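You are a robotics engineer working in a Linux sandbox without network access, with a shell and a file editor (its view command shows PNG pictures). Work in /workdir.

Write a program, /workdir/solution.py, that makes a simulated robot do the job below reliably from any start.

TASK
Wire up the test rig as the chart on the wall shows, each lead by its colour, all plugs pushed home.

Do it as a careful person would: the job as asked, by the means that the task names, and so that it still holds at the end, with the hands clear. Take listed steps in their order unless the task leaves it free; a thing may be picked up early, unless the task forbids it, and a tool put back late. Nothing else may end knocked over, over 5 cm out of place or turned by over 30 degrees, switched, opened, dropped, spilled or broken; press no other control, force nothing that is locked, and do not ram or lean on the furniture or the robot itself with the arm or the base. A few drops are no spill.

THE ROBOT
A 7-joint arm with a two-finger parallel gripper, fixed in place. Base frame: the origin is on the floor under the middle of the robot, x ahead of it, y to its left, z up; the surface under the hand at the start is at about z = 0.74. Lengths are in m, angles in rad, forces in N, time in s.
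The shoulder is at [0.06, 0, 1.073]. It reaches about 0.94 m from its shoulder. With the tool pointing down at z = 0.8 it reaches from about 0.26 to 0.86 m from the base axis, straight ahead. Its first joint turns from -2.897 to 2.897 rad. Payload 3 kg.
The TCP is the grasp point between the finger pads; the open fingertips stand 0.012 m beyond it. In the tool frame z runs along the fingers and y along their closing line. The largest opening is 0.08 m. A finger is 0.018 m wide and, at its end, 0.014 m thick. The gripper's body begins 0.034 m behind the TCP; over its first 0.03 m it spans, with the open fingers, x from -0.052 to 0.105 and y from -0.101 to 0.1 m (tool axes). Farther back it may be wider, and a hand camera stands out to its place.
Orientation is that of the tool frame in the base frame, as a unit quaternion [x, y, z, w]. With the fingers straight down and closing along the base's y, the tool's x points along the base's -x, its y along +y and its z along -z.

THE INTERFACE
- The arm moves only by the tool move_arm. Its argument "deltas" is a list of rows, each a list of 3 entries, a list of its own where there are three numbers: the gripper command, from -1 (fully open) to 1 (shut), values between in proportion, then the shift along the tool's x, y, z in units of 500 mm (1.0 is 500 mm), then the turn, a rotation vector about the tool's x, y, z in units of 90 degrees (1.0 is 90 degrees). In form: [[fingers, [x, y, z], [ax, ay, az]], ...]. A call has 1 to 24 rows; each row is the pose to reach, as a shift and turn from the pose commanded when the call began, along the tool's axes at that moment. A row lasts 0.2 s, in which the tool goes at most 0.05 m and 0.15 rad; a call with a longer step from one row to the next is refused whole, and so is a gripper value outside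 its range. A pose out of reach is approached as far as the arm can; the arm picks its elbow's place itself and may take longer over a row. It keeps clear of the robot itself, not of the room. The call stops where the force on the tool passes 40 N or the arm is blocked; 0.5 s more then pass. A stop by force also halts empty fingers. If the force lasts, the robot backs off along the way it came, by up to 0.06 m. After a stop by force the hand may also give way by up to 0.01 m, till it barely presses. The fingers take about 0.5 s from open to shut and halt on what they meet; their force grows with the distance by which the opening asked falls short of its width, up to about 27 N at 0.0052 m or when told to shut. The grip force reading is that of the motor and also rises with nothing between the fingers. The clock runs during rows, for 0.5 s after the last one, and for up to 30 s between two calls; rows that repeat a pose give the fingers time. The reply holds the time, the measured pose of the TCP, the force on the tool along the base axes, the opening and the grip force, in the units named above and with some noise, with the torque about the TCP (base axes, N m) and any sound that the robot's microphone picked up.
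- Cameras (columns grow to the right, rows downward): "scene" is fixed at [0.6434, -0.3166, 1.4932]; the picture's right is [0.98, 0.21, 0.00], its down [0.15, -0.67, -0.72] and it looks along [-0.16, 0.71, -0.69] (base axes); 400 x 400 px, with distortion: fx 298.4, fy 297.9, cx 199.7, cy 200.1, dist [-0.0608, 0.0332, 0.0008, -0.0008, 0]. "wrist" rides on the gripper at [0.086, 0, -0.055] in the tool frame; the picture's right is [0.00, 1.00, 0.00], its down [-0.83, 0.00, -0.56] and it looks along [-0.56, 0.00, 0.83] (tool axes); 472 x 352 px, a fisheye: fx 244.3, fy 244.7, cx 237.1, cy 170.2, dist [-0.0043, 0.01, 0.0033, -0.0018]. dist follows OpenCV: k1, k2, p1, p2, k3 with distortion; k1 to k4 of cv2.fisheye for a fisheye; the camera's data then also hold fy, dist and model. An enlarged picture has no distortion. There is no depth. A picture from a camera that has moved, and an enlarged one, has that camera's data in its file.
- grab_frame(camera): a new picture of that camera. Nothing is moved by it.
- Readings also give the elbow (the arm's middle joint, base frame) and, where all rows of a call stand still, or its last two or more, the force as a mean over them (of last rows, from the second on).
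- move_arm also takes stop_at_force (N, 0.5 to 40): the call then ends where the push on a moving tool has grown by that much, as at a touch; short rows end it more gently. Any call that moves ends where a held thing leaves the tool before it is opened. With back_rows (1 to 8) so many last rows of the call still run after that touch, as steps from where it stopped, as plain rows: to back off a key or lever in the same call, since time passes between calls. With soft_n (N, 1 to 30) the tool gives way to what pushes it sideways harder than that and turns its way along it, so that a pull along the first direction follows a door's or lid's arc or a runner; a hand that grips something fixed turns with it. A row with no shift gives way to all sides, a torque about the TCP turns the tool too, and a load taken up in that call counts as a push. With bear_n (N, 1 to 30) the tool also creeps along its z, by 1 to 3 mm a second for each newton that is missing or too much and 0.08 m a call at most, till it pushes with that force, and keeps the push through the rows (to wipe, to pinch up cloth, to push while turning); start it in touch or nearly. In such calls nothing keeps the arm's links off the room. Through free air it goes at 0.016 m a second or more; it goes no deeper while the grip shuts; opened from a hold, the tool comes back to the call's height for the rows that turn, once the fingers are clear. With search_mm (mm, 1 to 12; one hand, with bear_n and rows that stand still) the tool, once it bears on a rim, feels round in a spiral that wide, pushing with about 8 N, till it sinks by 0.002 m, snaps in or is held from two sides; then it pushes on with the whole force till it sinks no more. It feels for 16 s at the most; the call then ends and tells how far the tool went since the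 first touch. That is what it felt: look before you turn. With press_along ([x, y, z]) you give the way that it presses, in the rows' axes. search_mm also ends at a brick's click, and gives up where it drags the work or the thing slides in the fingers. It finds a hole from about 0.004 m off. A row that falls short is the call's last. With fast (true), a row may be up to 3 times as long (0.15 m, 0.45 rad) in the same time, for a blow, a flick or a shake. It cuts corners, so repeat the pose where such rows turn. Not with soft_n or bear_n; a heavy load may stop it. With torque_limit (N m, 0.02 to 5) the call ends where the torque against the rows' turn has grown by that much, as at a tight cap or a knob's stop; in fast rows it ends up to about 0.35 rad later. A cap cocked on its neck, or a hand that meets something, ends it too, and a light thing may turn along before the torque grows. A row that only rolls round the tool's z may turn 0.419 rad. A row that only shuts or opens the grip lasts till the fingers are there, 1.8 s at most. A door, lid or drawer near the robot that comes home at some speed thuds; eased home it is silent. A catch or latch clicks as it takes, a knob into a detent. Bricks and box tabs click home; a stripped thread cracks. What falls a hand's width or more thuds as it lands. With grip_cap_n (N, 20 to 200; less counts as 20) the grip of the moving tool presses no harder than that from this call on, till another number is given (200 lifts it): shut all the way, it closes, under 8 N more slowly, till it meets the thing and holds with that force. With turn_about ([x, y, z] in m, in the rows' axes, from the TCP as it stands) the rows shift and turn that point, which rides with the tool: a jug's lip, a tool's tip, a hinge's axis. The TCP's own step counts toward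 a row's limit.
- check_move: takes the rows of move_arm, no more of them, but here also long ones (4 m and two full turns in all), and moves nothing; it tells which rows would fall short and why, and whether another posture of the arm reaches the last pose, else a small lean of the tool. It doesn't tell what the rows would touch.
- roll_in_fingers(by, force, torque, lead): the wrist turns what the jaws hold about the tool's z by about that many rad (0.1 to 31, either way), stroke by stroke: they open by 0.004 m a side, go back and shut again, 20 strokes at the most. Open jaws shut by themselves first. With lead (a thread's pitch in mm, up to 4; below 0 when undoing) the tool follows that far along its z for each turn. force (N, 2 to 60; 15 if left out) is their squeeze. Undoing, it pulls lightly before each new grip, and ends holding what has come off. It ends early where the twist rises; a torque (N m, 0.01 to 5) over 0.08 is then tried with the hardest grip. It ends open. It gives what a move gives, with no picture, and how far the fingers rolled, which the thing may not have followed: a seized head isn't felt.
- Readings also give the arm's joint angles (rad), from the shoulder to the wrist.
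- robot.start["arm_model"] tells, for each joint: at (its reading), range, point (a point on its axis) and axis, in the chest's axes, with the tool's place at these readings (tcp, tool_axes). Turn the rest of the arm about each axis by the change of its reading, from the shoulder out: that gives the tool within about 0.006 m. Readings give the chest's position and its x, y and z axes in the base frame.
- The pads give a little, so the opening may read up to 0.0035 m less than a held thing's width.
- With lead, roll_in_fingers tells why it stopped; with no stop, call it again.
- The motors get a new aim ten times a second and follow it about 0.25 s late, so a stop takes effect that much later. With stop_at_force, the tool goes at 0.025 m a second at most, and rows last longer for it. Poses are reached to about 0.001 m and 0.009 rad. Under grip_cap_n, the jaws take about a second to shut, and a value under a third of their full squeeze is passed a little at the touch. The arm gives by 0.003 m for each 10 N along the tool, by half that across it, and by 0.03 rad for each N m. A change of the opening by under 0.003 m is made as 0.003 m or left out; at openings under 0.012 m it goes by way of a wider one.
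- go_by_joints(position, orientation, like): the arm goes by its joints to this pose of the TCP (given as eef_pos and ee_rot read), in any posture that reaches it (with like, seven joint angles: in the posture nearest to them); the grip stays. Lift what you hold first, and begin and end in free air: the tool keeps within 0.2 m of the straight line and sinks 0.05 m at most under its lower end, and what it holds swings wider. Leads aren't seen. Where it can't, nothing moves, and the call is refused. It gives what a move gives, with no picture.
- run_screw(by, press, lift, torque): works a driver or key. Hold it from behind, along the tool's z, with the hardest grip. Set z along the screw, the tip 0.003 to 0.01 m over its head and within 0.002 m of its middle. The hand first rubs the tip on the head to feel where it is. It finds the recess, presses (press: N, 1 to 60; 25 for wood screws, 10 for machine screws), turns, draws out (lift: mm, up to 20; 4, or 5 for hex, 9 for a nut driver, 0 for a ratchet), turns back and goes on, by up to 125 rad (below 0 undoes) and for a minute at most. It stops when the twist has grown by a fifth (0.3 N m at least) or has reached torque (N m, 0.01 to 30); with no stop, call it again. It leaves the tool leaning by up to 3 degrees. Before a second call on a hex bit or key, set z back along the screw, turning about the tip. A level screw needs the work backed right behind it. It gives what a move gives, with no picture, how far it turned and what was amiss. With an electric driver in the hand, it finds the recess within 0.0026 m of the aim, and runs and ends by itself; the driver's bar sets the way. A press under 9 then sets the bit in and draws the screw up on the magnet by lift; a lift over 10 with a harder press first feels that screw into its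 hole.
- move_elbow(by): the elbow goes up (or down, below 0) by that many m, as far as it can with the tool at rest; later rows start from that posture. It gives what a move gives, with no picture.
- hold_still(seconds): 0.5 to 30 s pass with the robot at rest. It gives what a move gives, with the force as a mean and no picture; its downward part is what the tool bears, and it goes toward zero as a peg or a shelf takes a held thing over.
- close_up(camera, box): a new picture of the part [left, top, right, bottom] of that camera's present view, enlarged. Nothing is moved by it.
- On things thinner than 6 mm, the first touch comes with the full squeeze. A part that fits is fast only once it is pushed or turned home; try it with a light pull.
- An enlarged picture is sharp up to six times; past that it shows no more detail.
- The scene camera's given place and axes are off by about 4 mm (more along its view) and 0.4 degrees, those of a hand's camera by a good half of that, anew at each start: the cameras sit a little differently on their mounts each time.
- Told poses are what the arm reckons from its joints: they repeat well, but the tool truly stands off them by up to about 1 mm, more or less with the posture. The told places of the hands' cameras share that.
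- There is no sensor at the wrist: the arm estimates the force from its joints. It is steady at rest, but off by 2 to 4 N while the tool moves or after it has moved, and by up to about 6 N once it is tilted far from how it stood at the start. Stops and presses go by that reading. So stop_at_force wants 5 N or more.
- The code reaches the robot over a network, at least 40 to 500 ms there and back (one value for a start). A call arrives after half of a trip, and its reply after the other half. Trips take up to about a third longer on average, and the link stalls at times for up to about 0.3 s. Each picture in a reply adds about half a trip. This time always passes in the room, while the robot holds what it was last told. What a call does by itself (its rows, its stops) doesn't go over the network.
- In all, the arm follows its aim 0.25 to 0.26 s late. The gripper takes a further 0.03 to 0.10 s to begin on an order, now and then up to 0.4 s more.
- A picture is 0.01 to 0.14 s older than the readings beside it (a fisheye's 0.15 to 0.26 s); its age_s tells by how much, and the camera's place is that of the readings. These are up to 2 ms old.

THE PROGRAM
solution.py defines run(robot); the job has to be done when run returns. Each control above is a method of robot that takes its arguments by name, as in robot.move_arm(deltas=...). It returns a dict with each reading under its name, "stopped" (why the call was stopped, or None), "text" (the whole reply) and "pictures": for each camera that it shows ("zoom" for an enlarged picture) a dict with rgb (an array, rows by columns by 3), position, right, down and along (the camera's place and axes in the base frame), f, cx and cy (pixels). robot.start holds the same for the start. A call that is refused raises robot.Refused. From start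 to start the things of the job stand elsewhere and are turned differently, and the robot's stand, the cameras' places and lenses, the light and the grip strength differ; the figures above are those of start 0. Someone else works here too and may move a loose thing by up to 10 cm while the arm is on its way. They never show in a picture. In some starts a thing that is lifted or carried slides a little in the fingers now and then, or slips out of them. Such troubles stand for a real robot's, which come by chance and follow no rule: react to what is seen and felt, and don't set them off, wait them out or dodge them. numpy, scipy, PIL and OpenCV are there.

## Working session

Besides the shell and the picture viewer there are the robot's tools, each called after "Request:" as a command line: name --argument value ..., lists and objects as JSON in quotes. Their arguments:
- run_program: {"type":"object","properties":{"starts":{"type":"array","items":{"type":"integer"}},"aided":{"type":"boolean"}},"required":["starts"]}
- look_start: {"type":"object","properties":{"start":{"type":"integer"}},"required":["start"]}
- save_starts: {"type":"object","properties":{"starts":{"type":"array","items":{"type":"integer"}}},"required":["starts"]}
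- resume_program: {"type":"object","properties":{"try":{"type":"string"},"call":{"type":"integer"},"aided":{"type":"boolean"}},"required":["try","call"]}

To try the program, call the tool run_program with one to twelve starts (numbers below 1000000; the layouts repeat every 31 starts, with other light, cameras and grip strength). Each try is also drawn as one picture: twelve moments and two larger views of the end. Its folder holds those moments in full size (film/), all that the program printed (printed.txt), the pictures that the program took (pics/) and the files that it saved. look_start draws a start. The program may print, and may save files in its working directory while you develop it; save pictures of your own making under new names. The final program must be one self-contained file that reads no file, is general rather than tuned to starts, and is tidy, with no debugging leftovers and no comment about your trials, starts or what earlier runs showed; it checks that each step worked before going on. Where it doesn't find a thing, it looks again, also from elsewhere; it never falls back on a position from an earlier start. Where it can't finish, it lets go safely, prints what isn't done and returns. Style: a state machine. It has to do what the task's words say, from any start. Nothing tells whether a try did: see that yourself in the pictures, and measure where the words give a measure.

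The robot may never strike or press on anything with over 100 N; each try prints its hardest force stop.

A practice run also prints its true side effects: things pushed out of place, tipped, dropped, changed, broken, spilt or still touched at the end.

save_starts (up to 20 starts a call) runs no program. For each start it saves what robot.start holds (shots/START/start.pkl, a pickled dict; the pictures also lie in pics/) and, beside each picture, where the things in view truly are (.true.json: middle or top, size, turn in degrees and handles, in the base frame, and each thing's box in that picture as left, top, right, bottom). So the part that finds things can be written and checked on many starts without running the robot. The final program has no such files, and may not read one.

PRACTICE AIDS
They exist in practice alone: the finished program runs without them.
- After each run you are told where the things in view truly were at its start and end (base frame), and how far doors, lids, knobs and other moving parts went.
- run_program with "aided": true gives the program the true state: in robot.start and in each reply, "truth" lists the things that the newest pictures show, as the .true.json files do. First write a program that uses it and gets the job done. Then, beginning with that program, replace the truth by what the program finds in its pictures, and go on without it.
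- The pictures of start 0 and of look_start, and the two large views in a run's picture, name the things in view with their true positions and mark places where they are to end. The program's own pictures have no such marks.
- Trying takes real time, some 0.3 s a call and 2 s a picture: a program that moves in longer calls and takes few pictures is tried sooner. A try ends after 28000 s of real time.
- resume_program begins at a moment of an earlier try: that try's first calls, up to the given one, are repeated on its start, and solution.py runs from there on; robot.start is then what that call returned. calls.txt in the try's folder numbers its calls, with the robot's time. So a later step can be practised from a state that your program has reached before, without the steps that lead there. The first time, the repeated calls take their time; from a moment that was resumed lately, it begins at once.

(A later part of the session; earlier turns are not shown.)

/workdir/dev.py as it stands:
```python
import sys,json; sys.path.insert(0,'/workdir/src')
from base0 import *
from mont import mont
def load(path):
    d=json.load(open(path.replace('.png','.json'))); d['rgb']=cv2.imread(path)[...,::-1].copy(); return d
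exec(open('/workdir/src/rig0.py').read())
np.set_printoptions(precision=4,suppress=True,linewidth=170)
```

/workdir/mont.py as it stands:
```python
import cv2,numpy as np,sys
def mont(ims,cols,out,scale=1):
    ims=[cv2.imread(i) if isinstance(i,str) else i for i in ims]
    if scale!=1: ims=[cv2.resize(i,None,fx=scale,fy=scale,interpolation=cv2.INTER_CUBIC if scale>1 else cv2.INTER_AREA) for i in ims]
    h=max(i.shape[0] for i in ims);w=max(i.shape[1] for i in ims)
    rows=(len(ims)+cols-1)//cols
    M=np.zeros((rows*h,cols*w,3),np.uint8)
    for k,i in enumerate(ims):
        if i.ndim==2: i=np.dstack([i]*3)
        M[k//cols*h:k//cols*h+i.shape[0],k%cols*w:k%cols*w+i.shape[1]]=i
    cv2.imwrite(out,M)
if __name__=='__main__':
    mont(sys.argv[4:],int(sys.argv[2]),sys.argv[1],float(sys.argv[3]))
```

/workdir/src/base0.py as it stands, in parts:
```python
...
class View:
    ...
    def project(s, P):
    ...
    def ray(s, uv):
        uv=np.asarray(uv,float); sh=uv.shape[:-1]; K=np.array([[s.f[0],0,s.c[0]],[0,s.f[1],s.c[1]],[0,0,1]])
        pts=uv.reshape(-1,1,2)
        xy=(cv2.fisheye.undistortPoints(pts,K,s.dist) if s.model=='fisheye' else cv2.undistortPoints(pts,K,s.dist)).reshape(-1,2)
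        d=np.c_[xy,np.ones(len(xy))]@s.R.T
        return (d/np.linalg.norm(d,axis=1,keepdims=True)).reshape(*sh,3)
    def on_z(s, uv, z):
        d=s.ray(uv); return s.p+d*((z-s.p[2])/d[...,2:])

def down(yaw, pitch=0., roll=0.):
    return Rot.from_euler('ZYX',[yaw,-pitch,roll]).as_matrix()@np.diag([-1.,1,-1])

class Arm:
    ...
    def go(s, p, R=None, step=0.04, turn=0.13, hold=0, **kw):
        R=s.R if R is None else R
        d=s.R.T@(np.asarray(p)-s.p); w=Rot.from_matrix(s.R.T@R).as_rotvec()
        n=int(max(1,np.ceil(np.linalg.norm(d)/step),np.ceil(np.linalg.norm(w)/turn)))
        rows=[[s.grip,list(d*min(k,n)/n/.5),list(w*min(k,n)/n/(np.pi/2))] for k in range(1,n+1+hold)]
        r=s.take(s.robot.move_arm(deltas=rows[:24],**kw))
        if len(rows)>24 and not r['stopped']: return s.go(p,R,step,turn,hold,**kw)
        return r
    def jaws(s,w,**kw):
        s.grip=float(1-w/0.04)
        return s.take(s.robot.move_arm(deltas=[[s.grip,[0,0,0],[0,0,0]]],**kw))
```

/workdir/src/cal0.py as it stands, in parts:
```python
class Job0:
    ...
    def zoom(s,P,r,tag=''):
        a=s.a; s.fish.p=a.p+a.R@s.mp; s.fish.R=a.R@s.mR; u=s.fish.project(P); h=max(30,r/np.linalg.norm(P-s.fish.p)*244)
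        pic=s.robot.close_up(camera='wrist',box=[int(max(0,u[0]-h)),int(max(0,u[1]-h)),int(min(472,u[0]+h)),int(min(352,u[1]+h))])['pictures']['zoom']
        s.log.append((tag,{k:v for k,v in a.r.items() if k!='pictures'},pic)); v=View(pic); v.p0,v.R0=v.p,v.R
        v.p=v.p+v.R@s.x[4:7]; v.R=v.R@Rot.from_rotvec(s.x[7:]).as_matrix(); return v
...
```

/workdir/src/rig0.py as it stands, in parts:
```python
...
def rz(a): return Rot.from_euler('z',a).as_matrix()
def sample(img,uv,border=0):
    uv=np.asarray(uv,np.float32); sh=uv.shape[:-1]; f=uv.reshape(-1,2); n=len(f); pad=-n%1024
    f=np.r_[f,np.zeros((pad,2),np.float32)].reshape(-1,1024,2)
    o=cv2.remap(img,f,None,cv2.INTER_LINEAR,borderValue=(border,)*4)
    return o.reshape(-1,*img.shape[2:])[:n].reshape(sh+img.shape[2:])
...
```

View /workdir/v/a.png

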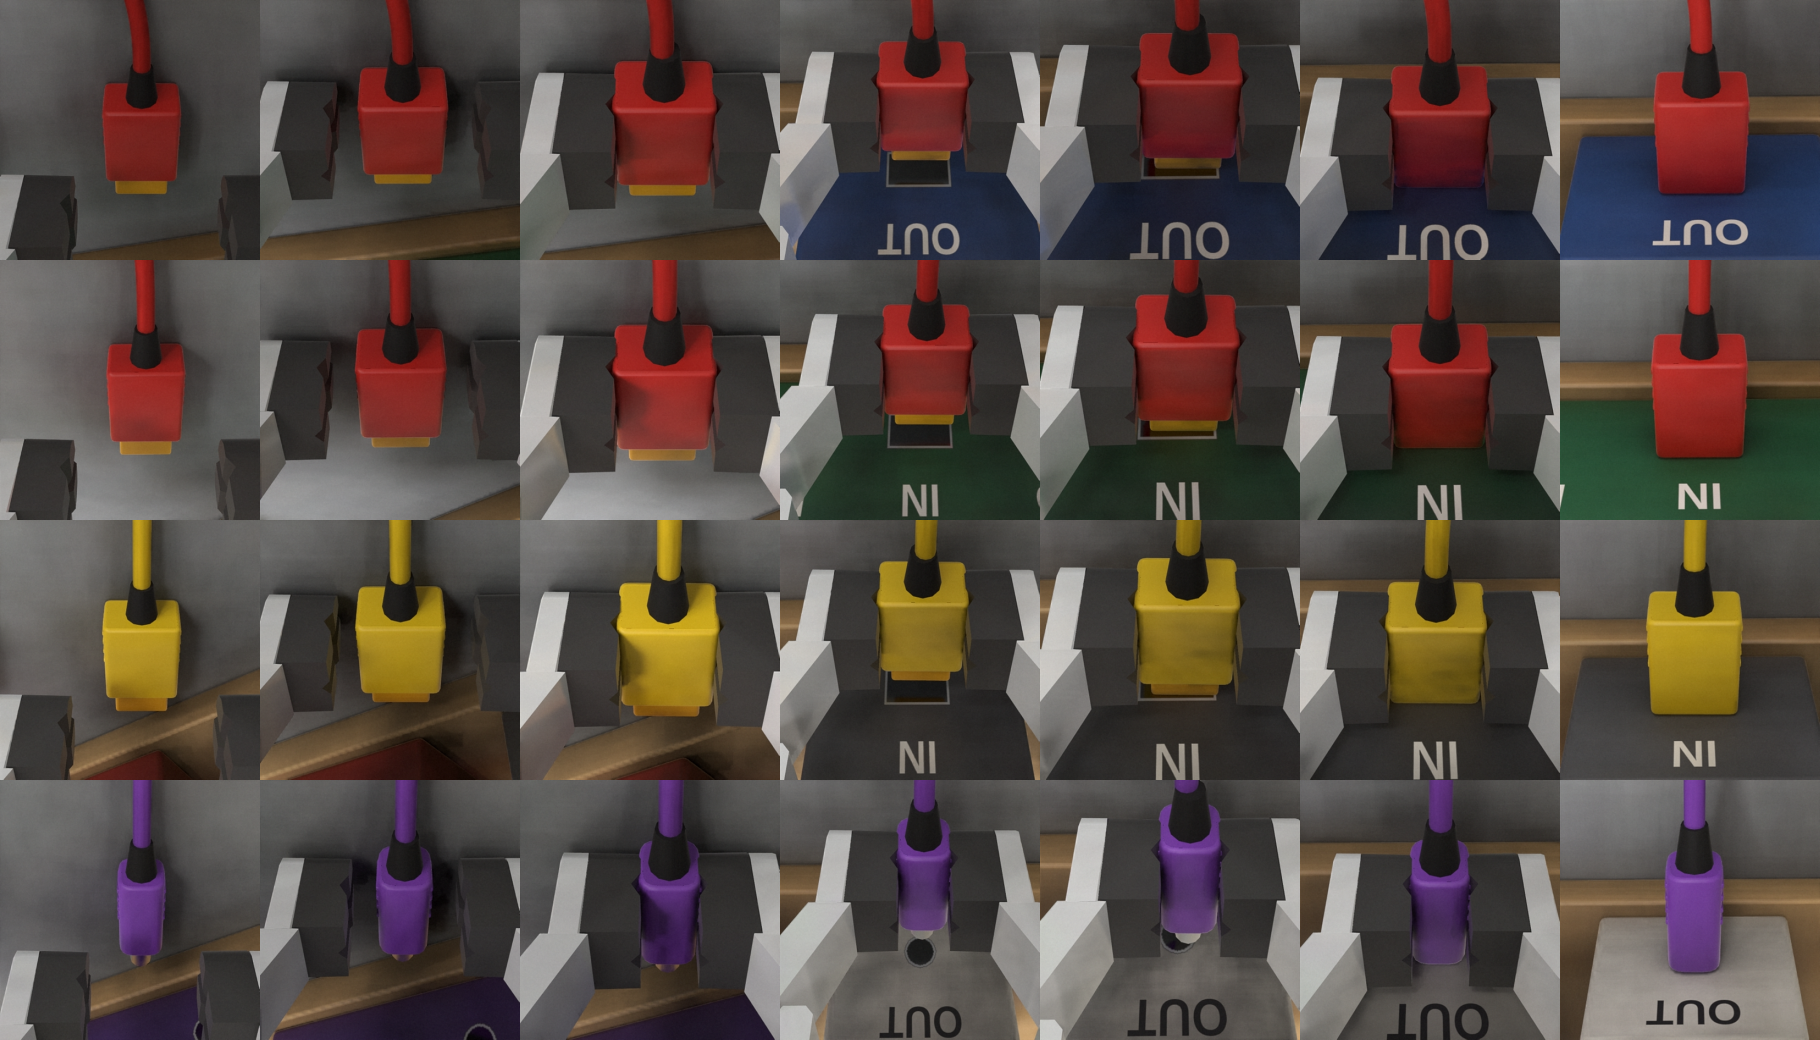

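```bash
cd /workdir; cat > exp/e5.py <<'E'
def run(robot):
    j=Job0(robot); a=j.a; j.x=np.array([0.591,0.4271,0.7635,0.7854,-0.0014,-0.0042,-0.0049,0.003,-0.0044,0.0007]); Z=rz(j.x[3]); O=j.x[:3]*[1,1,0]
    np.set_printoptions(precision=4,suppress=True,linewidth=170)
    def cam_at(c,R): a.go(c-R@j.mp,R,hold=1)
    cam_at(O+Z@[-0.17,0,1.12],down(j.x[3],-0.3))
    robot.grab_frame(camera='wrist')
    for y in (0.32,0,-0.32): j.zoom(O+Z@[-0.15,y,0.74],0.17,'survey')
    for name,c,yaw in [('purple',[0.385,0.561,0.745],16),('red',[0.525,0.397,0.745],30),('blue',[0.773,0.197,0.745],32),('white',[0.666,0.058,0.745],18)]:
        c=np.array(c); y=np.radians(yaw)
        cam_at(c+[0,0,0.15],down(y,-0.15)); j.zoom(c,0.028,name)
        for dy in ((0,1.57) if name!='blue' else (0,)):
            cam_at(c+rz(y+dy)@[-0.15,0,0.11],down(y+dy,0.3)); j.zoom(c,0.028,name)
    print([t for t in robot.grab_frame(camera='wrist')['truth'] if t['name']=='white plug'])
    sv=View(robot.start['pictures']['scene']); P=O+Z@[-0.17,-0.2,0.9]; d=P-sv.p; az=np.arctan2(d[1],d[0]); el=np.arctan2(-d[2],np.hypot(*d[:2]))
    a.jaws(0.02)
    for R in (down(az-np.pi/2,0,-el),down(az,-el)):
        a.go(P,R); u=sv.project(a.p-a.R[:,2]*0.06)
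        j.log.append(('hand',dict(a.r),robot.close_up(camera='scene',box=[int(u[0]-55),int(u[1]-55),int(u[0]+55),int(u[1]+55)])['pictures']['zoom']))
    P=O+Z@[-0.08,-0.35,0.79]
    a.go(P+[0,0,.05],down(j.x[3]))
    for p in (0,20,26,30,34,38,42):
        R=down(j.x[3],np.radians(p)); a.go(P*[1,1,0]+[0,0,0.765 if p<25 else 0.785],R); r=a.go(P*[1,1,0]+[0,0,0.745],R,step=0.002,stop_at_force=6); print(p,r['eef_pos'][2],r['ft_force'],r['ft_torque'],r['stopped'])
    a.go(P+[0,0,.05],down(j.x[3]))
    pickle.dump((j.x,j.log),open('log.pkl','wb'))
E
cat src/base0.py src/rig0.py src/cal0.py exp/e5.py > solution.py
```

```text
(no output)
```

Request:
run_program --starts '[0]' --aided true

```text
start 0: the program ran to its end; ended at 74 s after 49 calls; force stops 0; side effects: none; picture: runs/008_start0/film.png
truly, at the start (base frame, m): green lead middle [0.204, 0.539, 0.744]; green plug middle [0.272, 0.622, 0.745], turned -53.0 degrees; green plug middle [0.303, 0.58, 0.746], turned -53.0 degrees; purple lead middle [0.277, 0.557, 0.742]; purple plug middle [0.37, 0.611, 0.745], turned -74.0 degrees; purple plug middle [0.385, 0.561, 0.745], turned -74.0 degrees; orange lead middle [0.333, 0.367, 0.742]; orange plug middle [0.404, 0.447, 0.745], turned -56.0 degrees; orange plug middle [0.433, 0.404, 0.745], turned -56.0 degrees; red lead middle [0.431, 0.357, 0.742]; red plug middle [0.499, 0.442, 0.745], turned -60.0 degrees; red plug middle [0.525, 0.397, 0.745], turned -60.0 degrees; yellow lead middle [0.525, 0.31, 0.742]; yellow plug middle [0.621, 0.356, 0.745], turned -79.0 degrees; yellow plug middle [0.631, 0.305, 0.745], turned -79.0 degrees; blue lead middle [0.67, 0.165, 0.742]
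truly, at the end (base frame, m): purple plug middle [0.37, 0.611, 0.745], turned -74.0 degrees; purple plug middle [0.385, 0.561, 0.745], turned -74.0 degrees; orange lead middle [0.333, 0.367, 0.742]; orange plug middle [0.404, 0.447, 0.745], turned -56.0 degrees; orange plug middle [0.433, 0.404, 0.745], turned -56.0 degrees; red lead middle [0.431, 0.357, 0.742]; red plug middle [0.499, 0.442, 0.745], turned -60.0 degrees; red plug middle [0.525, 0.397, 0.745], turned -60.0 degrees; yellow lead middle [0.525, 0.31, 0.742]; yellow plug middle [0.621, 0.356, 0.745], turned -79.0 degrees; yellow plug middle [0.631, 0.305, 0.745], turned -79.0 degrees; blue lead middle [0.67, 0.165, 0.742]; blue plug middle [0.744, 0.24, 0.745], turned -57.0 degrees; blue plug middle [0.773, 0.197, 0.745], turned -58.0 degrees; white lead middle [0.56, 0.05, 0.742]; white plug middle [0.651, 0.106, 0.745], turned -73.0 degrees
[]
0 0.7525 [-1.8, 1.8, 1.1] [-0.33, -0.15, -0.04] stopped in row 9: the force on the tool changed by as much as was asked; the commanded pose now lies on the row's line, as far along as the tool got
20 0.7546 [-0.7, 0.4, 1.7] [0.0, 0.13, 0.13] stopped in row 7: the force on the tool changed by as much as was asked; the commanded pose now lies on the row's line, as far along as the tool got
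26 0.7546 [-1.1, 0.0, 1.9] [-0.17, 0.08, 0.22] stopped in row 19: the force on the tool changed by as much as was asked; the commanded pose now lies on the row's line, as far along as the tool got
30 0.755 [-0.7, 1.6, 2.6] [-0.32, 0.11, 0.0] stopped in row 18: the force on the tool changed by as much as was asked; the commanded pose now lies on the row's line, as far along as the tool got
34 0.7551 [-0.1, 1.5, 0.9] [-0.2, 0.11, 0.07] stopped in row 18: the force on the tool changed by as much as was asked; the commanded pose now lies on the row's line, as far along as the tool got
38 0.7607 [-1.8, 2.3, 0.7] [-0.08, 0.01, 0.17] stopped in row 14: the force on the tool changed by as much as was asked; the commanded pose now lies on the row's line, as far along as the tool got
42 0.766 [-0.3, 2.0, -0.7] [-0.08, 0.06, 0.18] stopped in row 12: the force on the tool changed by as much as was asked; the commanded pose now lies on the row's line, as far along as the tool got
```

```bash
cd /workdir; rm v/a.png; d=$(ls -d runs/* | tail -1); cat > t3.py <<'E'
from dev import *
x,log=pickle.load(open(sys.argv[1]+'/log.pkl','rb'))
ims=[]
C=dict(purple=([0.385,0.561,0.745],16),red=([0.525,0.397,0.745],30),blue=([0.773,0.197,0.745],32),white=([0.666,0.058,0.745],18))
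for tag,r,p in log:
    v=View(p); im=v.rgb[...,::-1].copy()
    if tag=='hand':
        R=Rot.from_quat(r['ee_rot']).as_matrix(); d=R.T@(r['eef_pos']-v.p); ax=0 if abs(d[1])>abs(d[0]) else 1
        g=np.arange(-236,236)*0.0005
        im=sample(im,v.project(r['eef_pos']+g[None,:,None]*R[:,ax]+(g[:,None,None]-0.08)*R[:,2])).copy()
        im[36::40,::3]=(0,0,255); im[::3,36::40]=(0,0,255); cv2.circle(im,(236,396),3,(0,255,0))
    ims.append(im)
mont(ims,4,'v/a.png')
E
python3 t3.py $d
```

```text
(no output)
```

View /workdir/v/a.png

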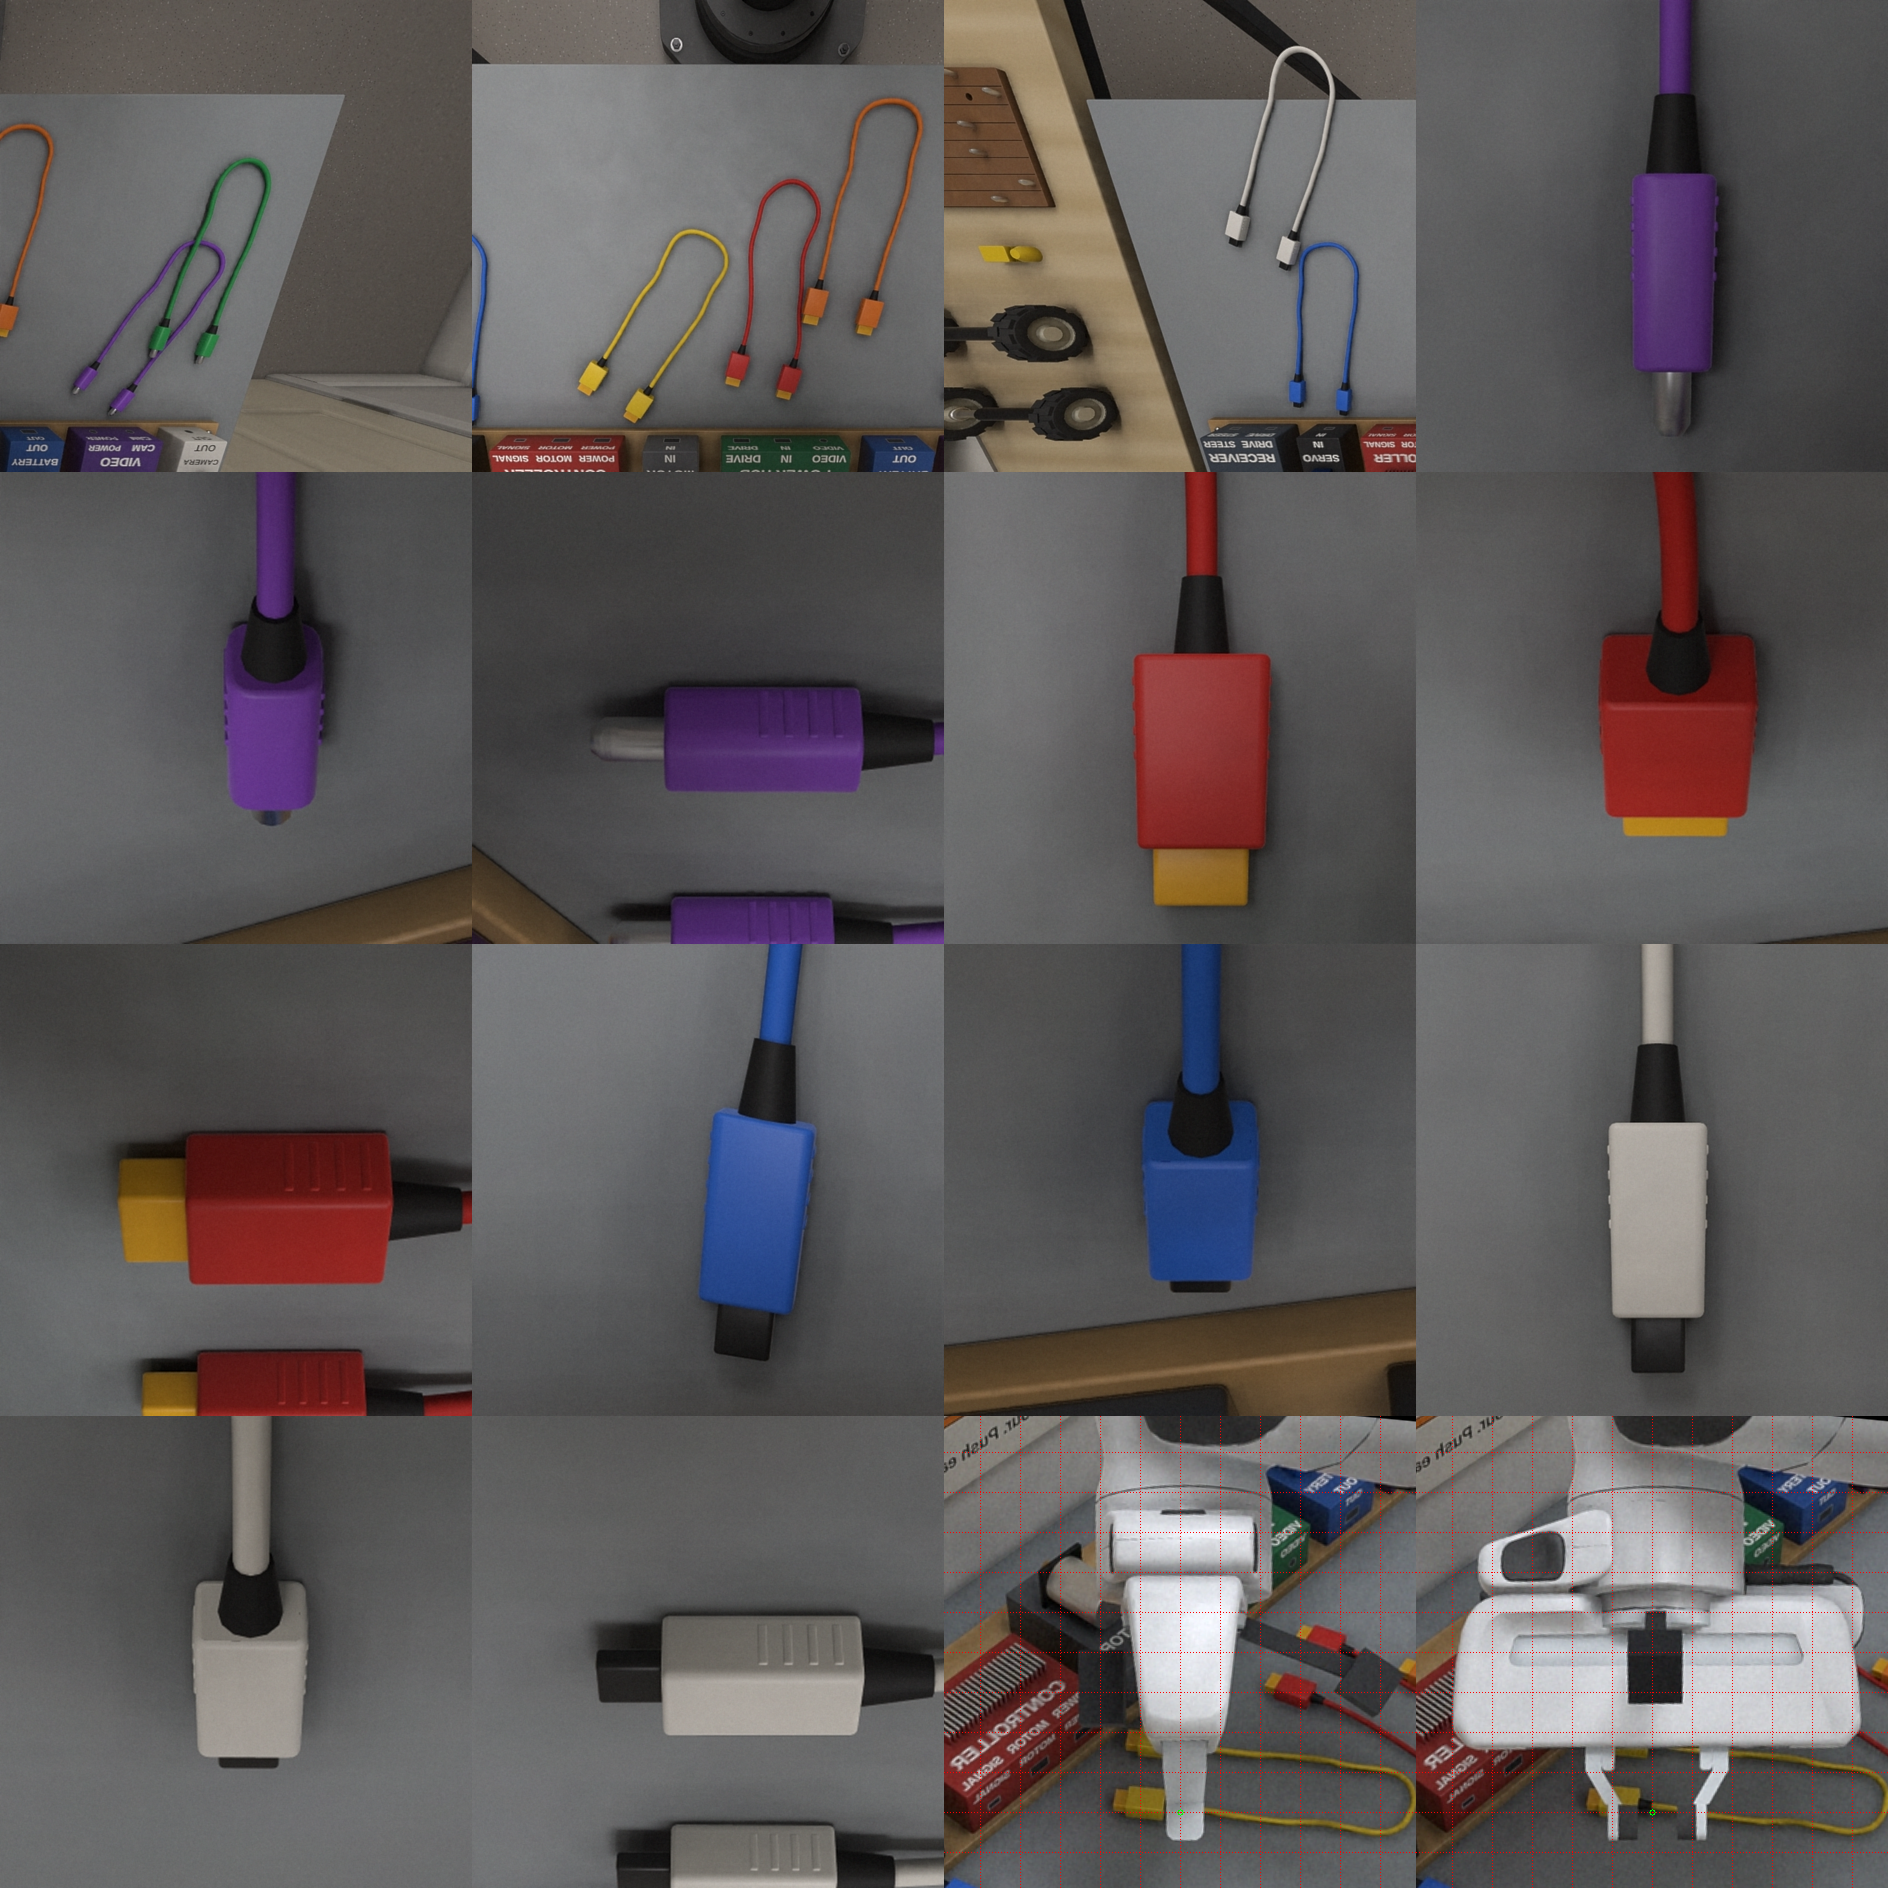

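```bash
cd /workdir; cat > t4.py <<'E'
from dev import *
x,log=pickle.load(open('runs/008_start0/log.pkl','rb')); Z=rz(x[3]); O=np.r_[x[:2],.74]
def V(p,cal=True):
    v=View(p)
    if cal: v.p=v.p+v.R@x[4:7]; v.R=v.R@Rot.from_rotvec(x[7:]).as_matrix()
    v.p=(v.p-O)@Z; v.R=Z.T@v.R; return v
def tri(*a):
    g=[(v.p,v.ray(np.array(u,float))) for v,u in a]
    A=sum(np.eye(3)-np.outer(o[1],o[1]) for o in g); b=sum((np.eye(3)-np.outer(o[1],o[1]))@o[0] for o in g)
    return np.linalg.solve(A,b)
l5=pickle.load(open('runs/005_start0/log.pkl','rb'))
sc=V(load('runs/003_start0/pics/001_zoom.png'),False)
a=tri((sc,(410/1.5,581/1.5)),(V(l5[7][1]),((1393-1134)/.8,(737-378)/.8)));print('chart corner',a)
print('table',V(log[0][2]).on_z(np.array([345,95.]),0),V(log[2][2]).on_z(np.array([1087-944,100.]),0))
print('wall foot',V(l5[5][1]).on_z(np.array([60/.8,(620-378)/.8]),0), 'board',V(l5[5][1]).on_z(np.array([100/.8,(478-378)/.8]),0),V(l5[0][1]).on_z(np.array([316/.8,103/.8]),0),V(l5[7][1]).on_z(np.array([(1210-1134)/.8,(479-378)/.8]),0))
P=np.stack(np.broadcast_arrays(a[0],np.arange(.5,-.5,-.001)[None],np.arange(.45,0,-.001)[:,None]),-1)
ims=[sample(sc.rgb,sc.project(P))[...,::-1]]
# plug outlines
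for k,h,pts in [(3,.011,[(1634,176),(1715,176),(1636,371),(1711,371)]),(6,.011,[(1135,656),(1270,656),(1138,848),(1266,848)]),(11,.010,[(1609,1124),(1707,1124),(1612,1317),(1704,1317)])]:
    v=V(log[k][2]); q=v.on_z(np.array(pts)%472,h-.001); print('body w',np.linalg.norm(q[0]-q[1]),np.linalg.norm(q[2]-q[3]),'l',np.linalg.norm(q[0]-q[2]))
for k,pts in [(3,[(1654,380),(1691,380),(1672,437),(1654,94),(1696,94),(1647,172),(1702,172)]),(6,[(1154,880),(1248,880),(1200,906),(1182,576),(1222,576),(1174,652),(1230,652)]),(11,[(1631,1340),(1685,1340),(1658,1372),(1639,1045),(1677,1045),(1630,1121),(1685,1121)])]:
    v=V(log[k][2]); q=v.on_z(np.array(pts)%472,.007); n=np.linalg.norm; print('tip w',n(q[0]-q[1]),'total',n(q[2]-(q[3]+q[4])/2),'boot',n(q[3]-q[4]),n(q[5]-q[6]))
# pads
row=[]
for r,p in l5[-3:]:
    v=View(p); v.p=v.p+v.R@x[4:7]; v.R=v.R@Rot.from_rotvec(x[7:]).as_matrix(); R=Rot.from_quat(r['ee_rot']).as_matrix()
    P=np.stack(np.broadcast_arrays(.009,np.arange(-.04,.04,.00025)[None],np.arange(-.02,.02,.00025)[:,None]),-1)
    im=sample(v.rgb,v.project(P@R.T+r['eef_pos'])); g=im.mean(2)[90:115].mean(0); d=np.diff(g); row.append(im[...,::-1])
    print(r['grip_width'],-.04+.00025*(d[:160].argmin()+.5),.00025*(d[160:].argmax()+.5))
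ims.append(np.hstack(row)); M=np.zeros((610,1000,3),np.uint8); M[:450]=ims[0]; M[450:,:960]=ims[1]; cv2.imwrite('v/a.png',M)
E
python3 t4.py
```

```text
chart corner [ 0.1726 -0.3039  0.0856]
table [-0.3163  0.4284  0.    ] [-0.3212 -0.4303  0.    ]
wall foot [ 0.1706 -0.2554  0.    ] board [-0.0025 -0.1904  0.    ] [-0.0011  0.4028  0.    ] [-0.0029 -0.399  -0.    ]
body w 0.010479510355912098 0.010469534180495666 l 0.02384023575259452
body w 0.017692031562190725 0.01809174097346071 l 0.023802034514235983
body w 0.012947120192967112 0.013145094985702944 l 0.023926564761656912
tip w 0.00528946437816829 total 0.042644831850070675 boot 0.0053789204783548875 0.007249739184302121
tip w 0.013737365340288979 total 0.041498706085417614 boot 0.005191711979464712 0.007477528109053516
tip w 0.007897163974547738 total 0.040808535571996464 boot 0.0049362658391365645 0.007356372007600863
0.04 -0.028125 0.030875
0.0179 -0.017125 0.019875
0.0 -0.006874999999999999 0.009875
```

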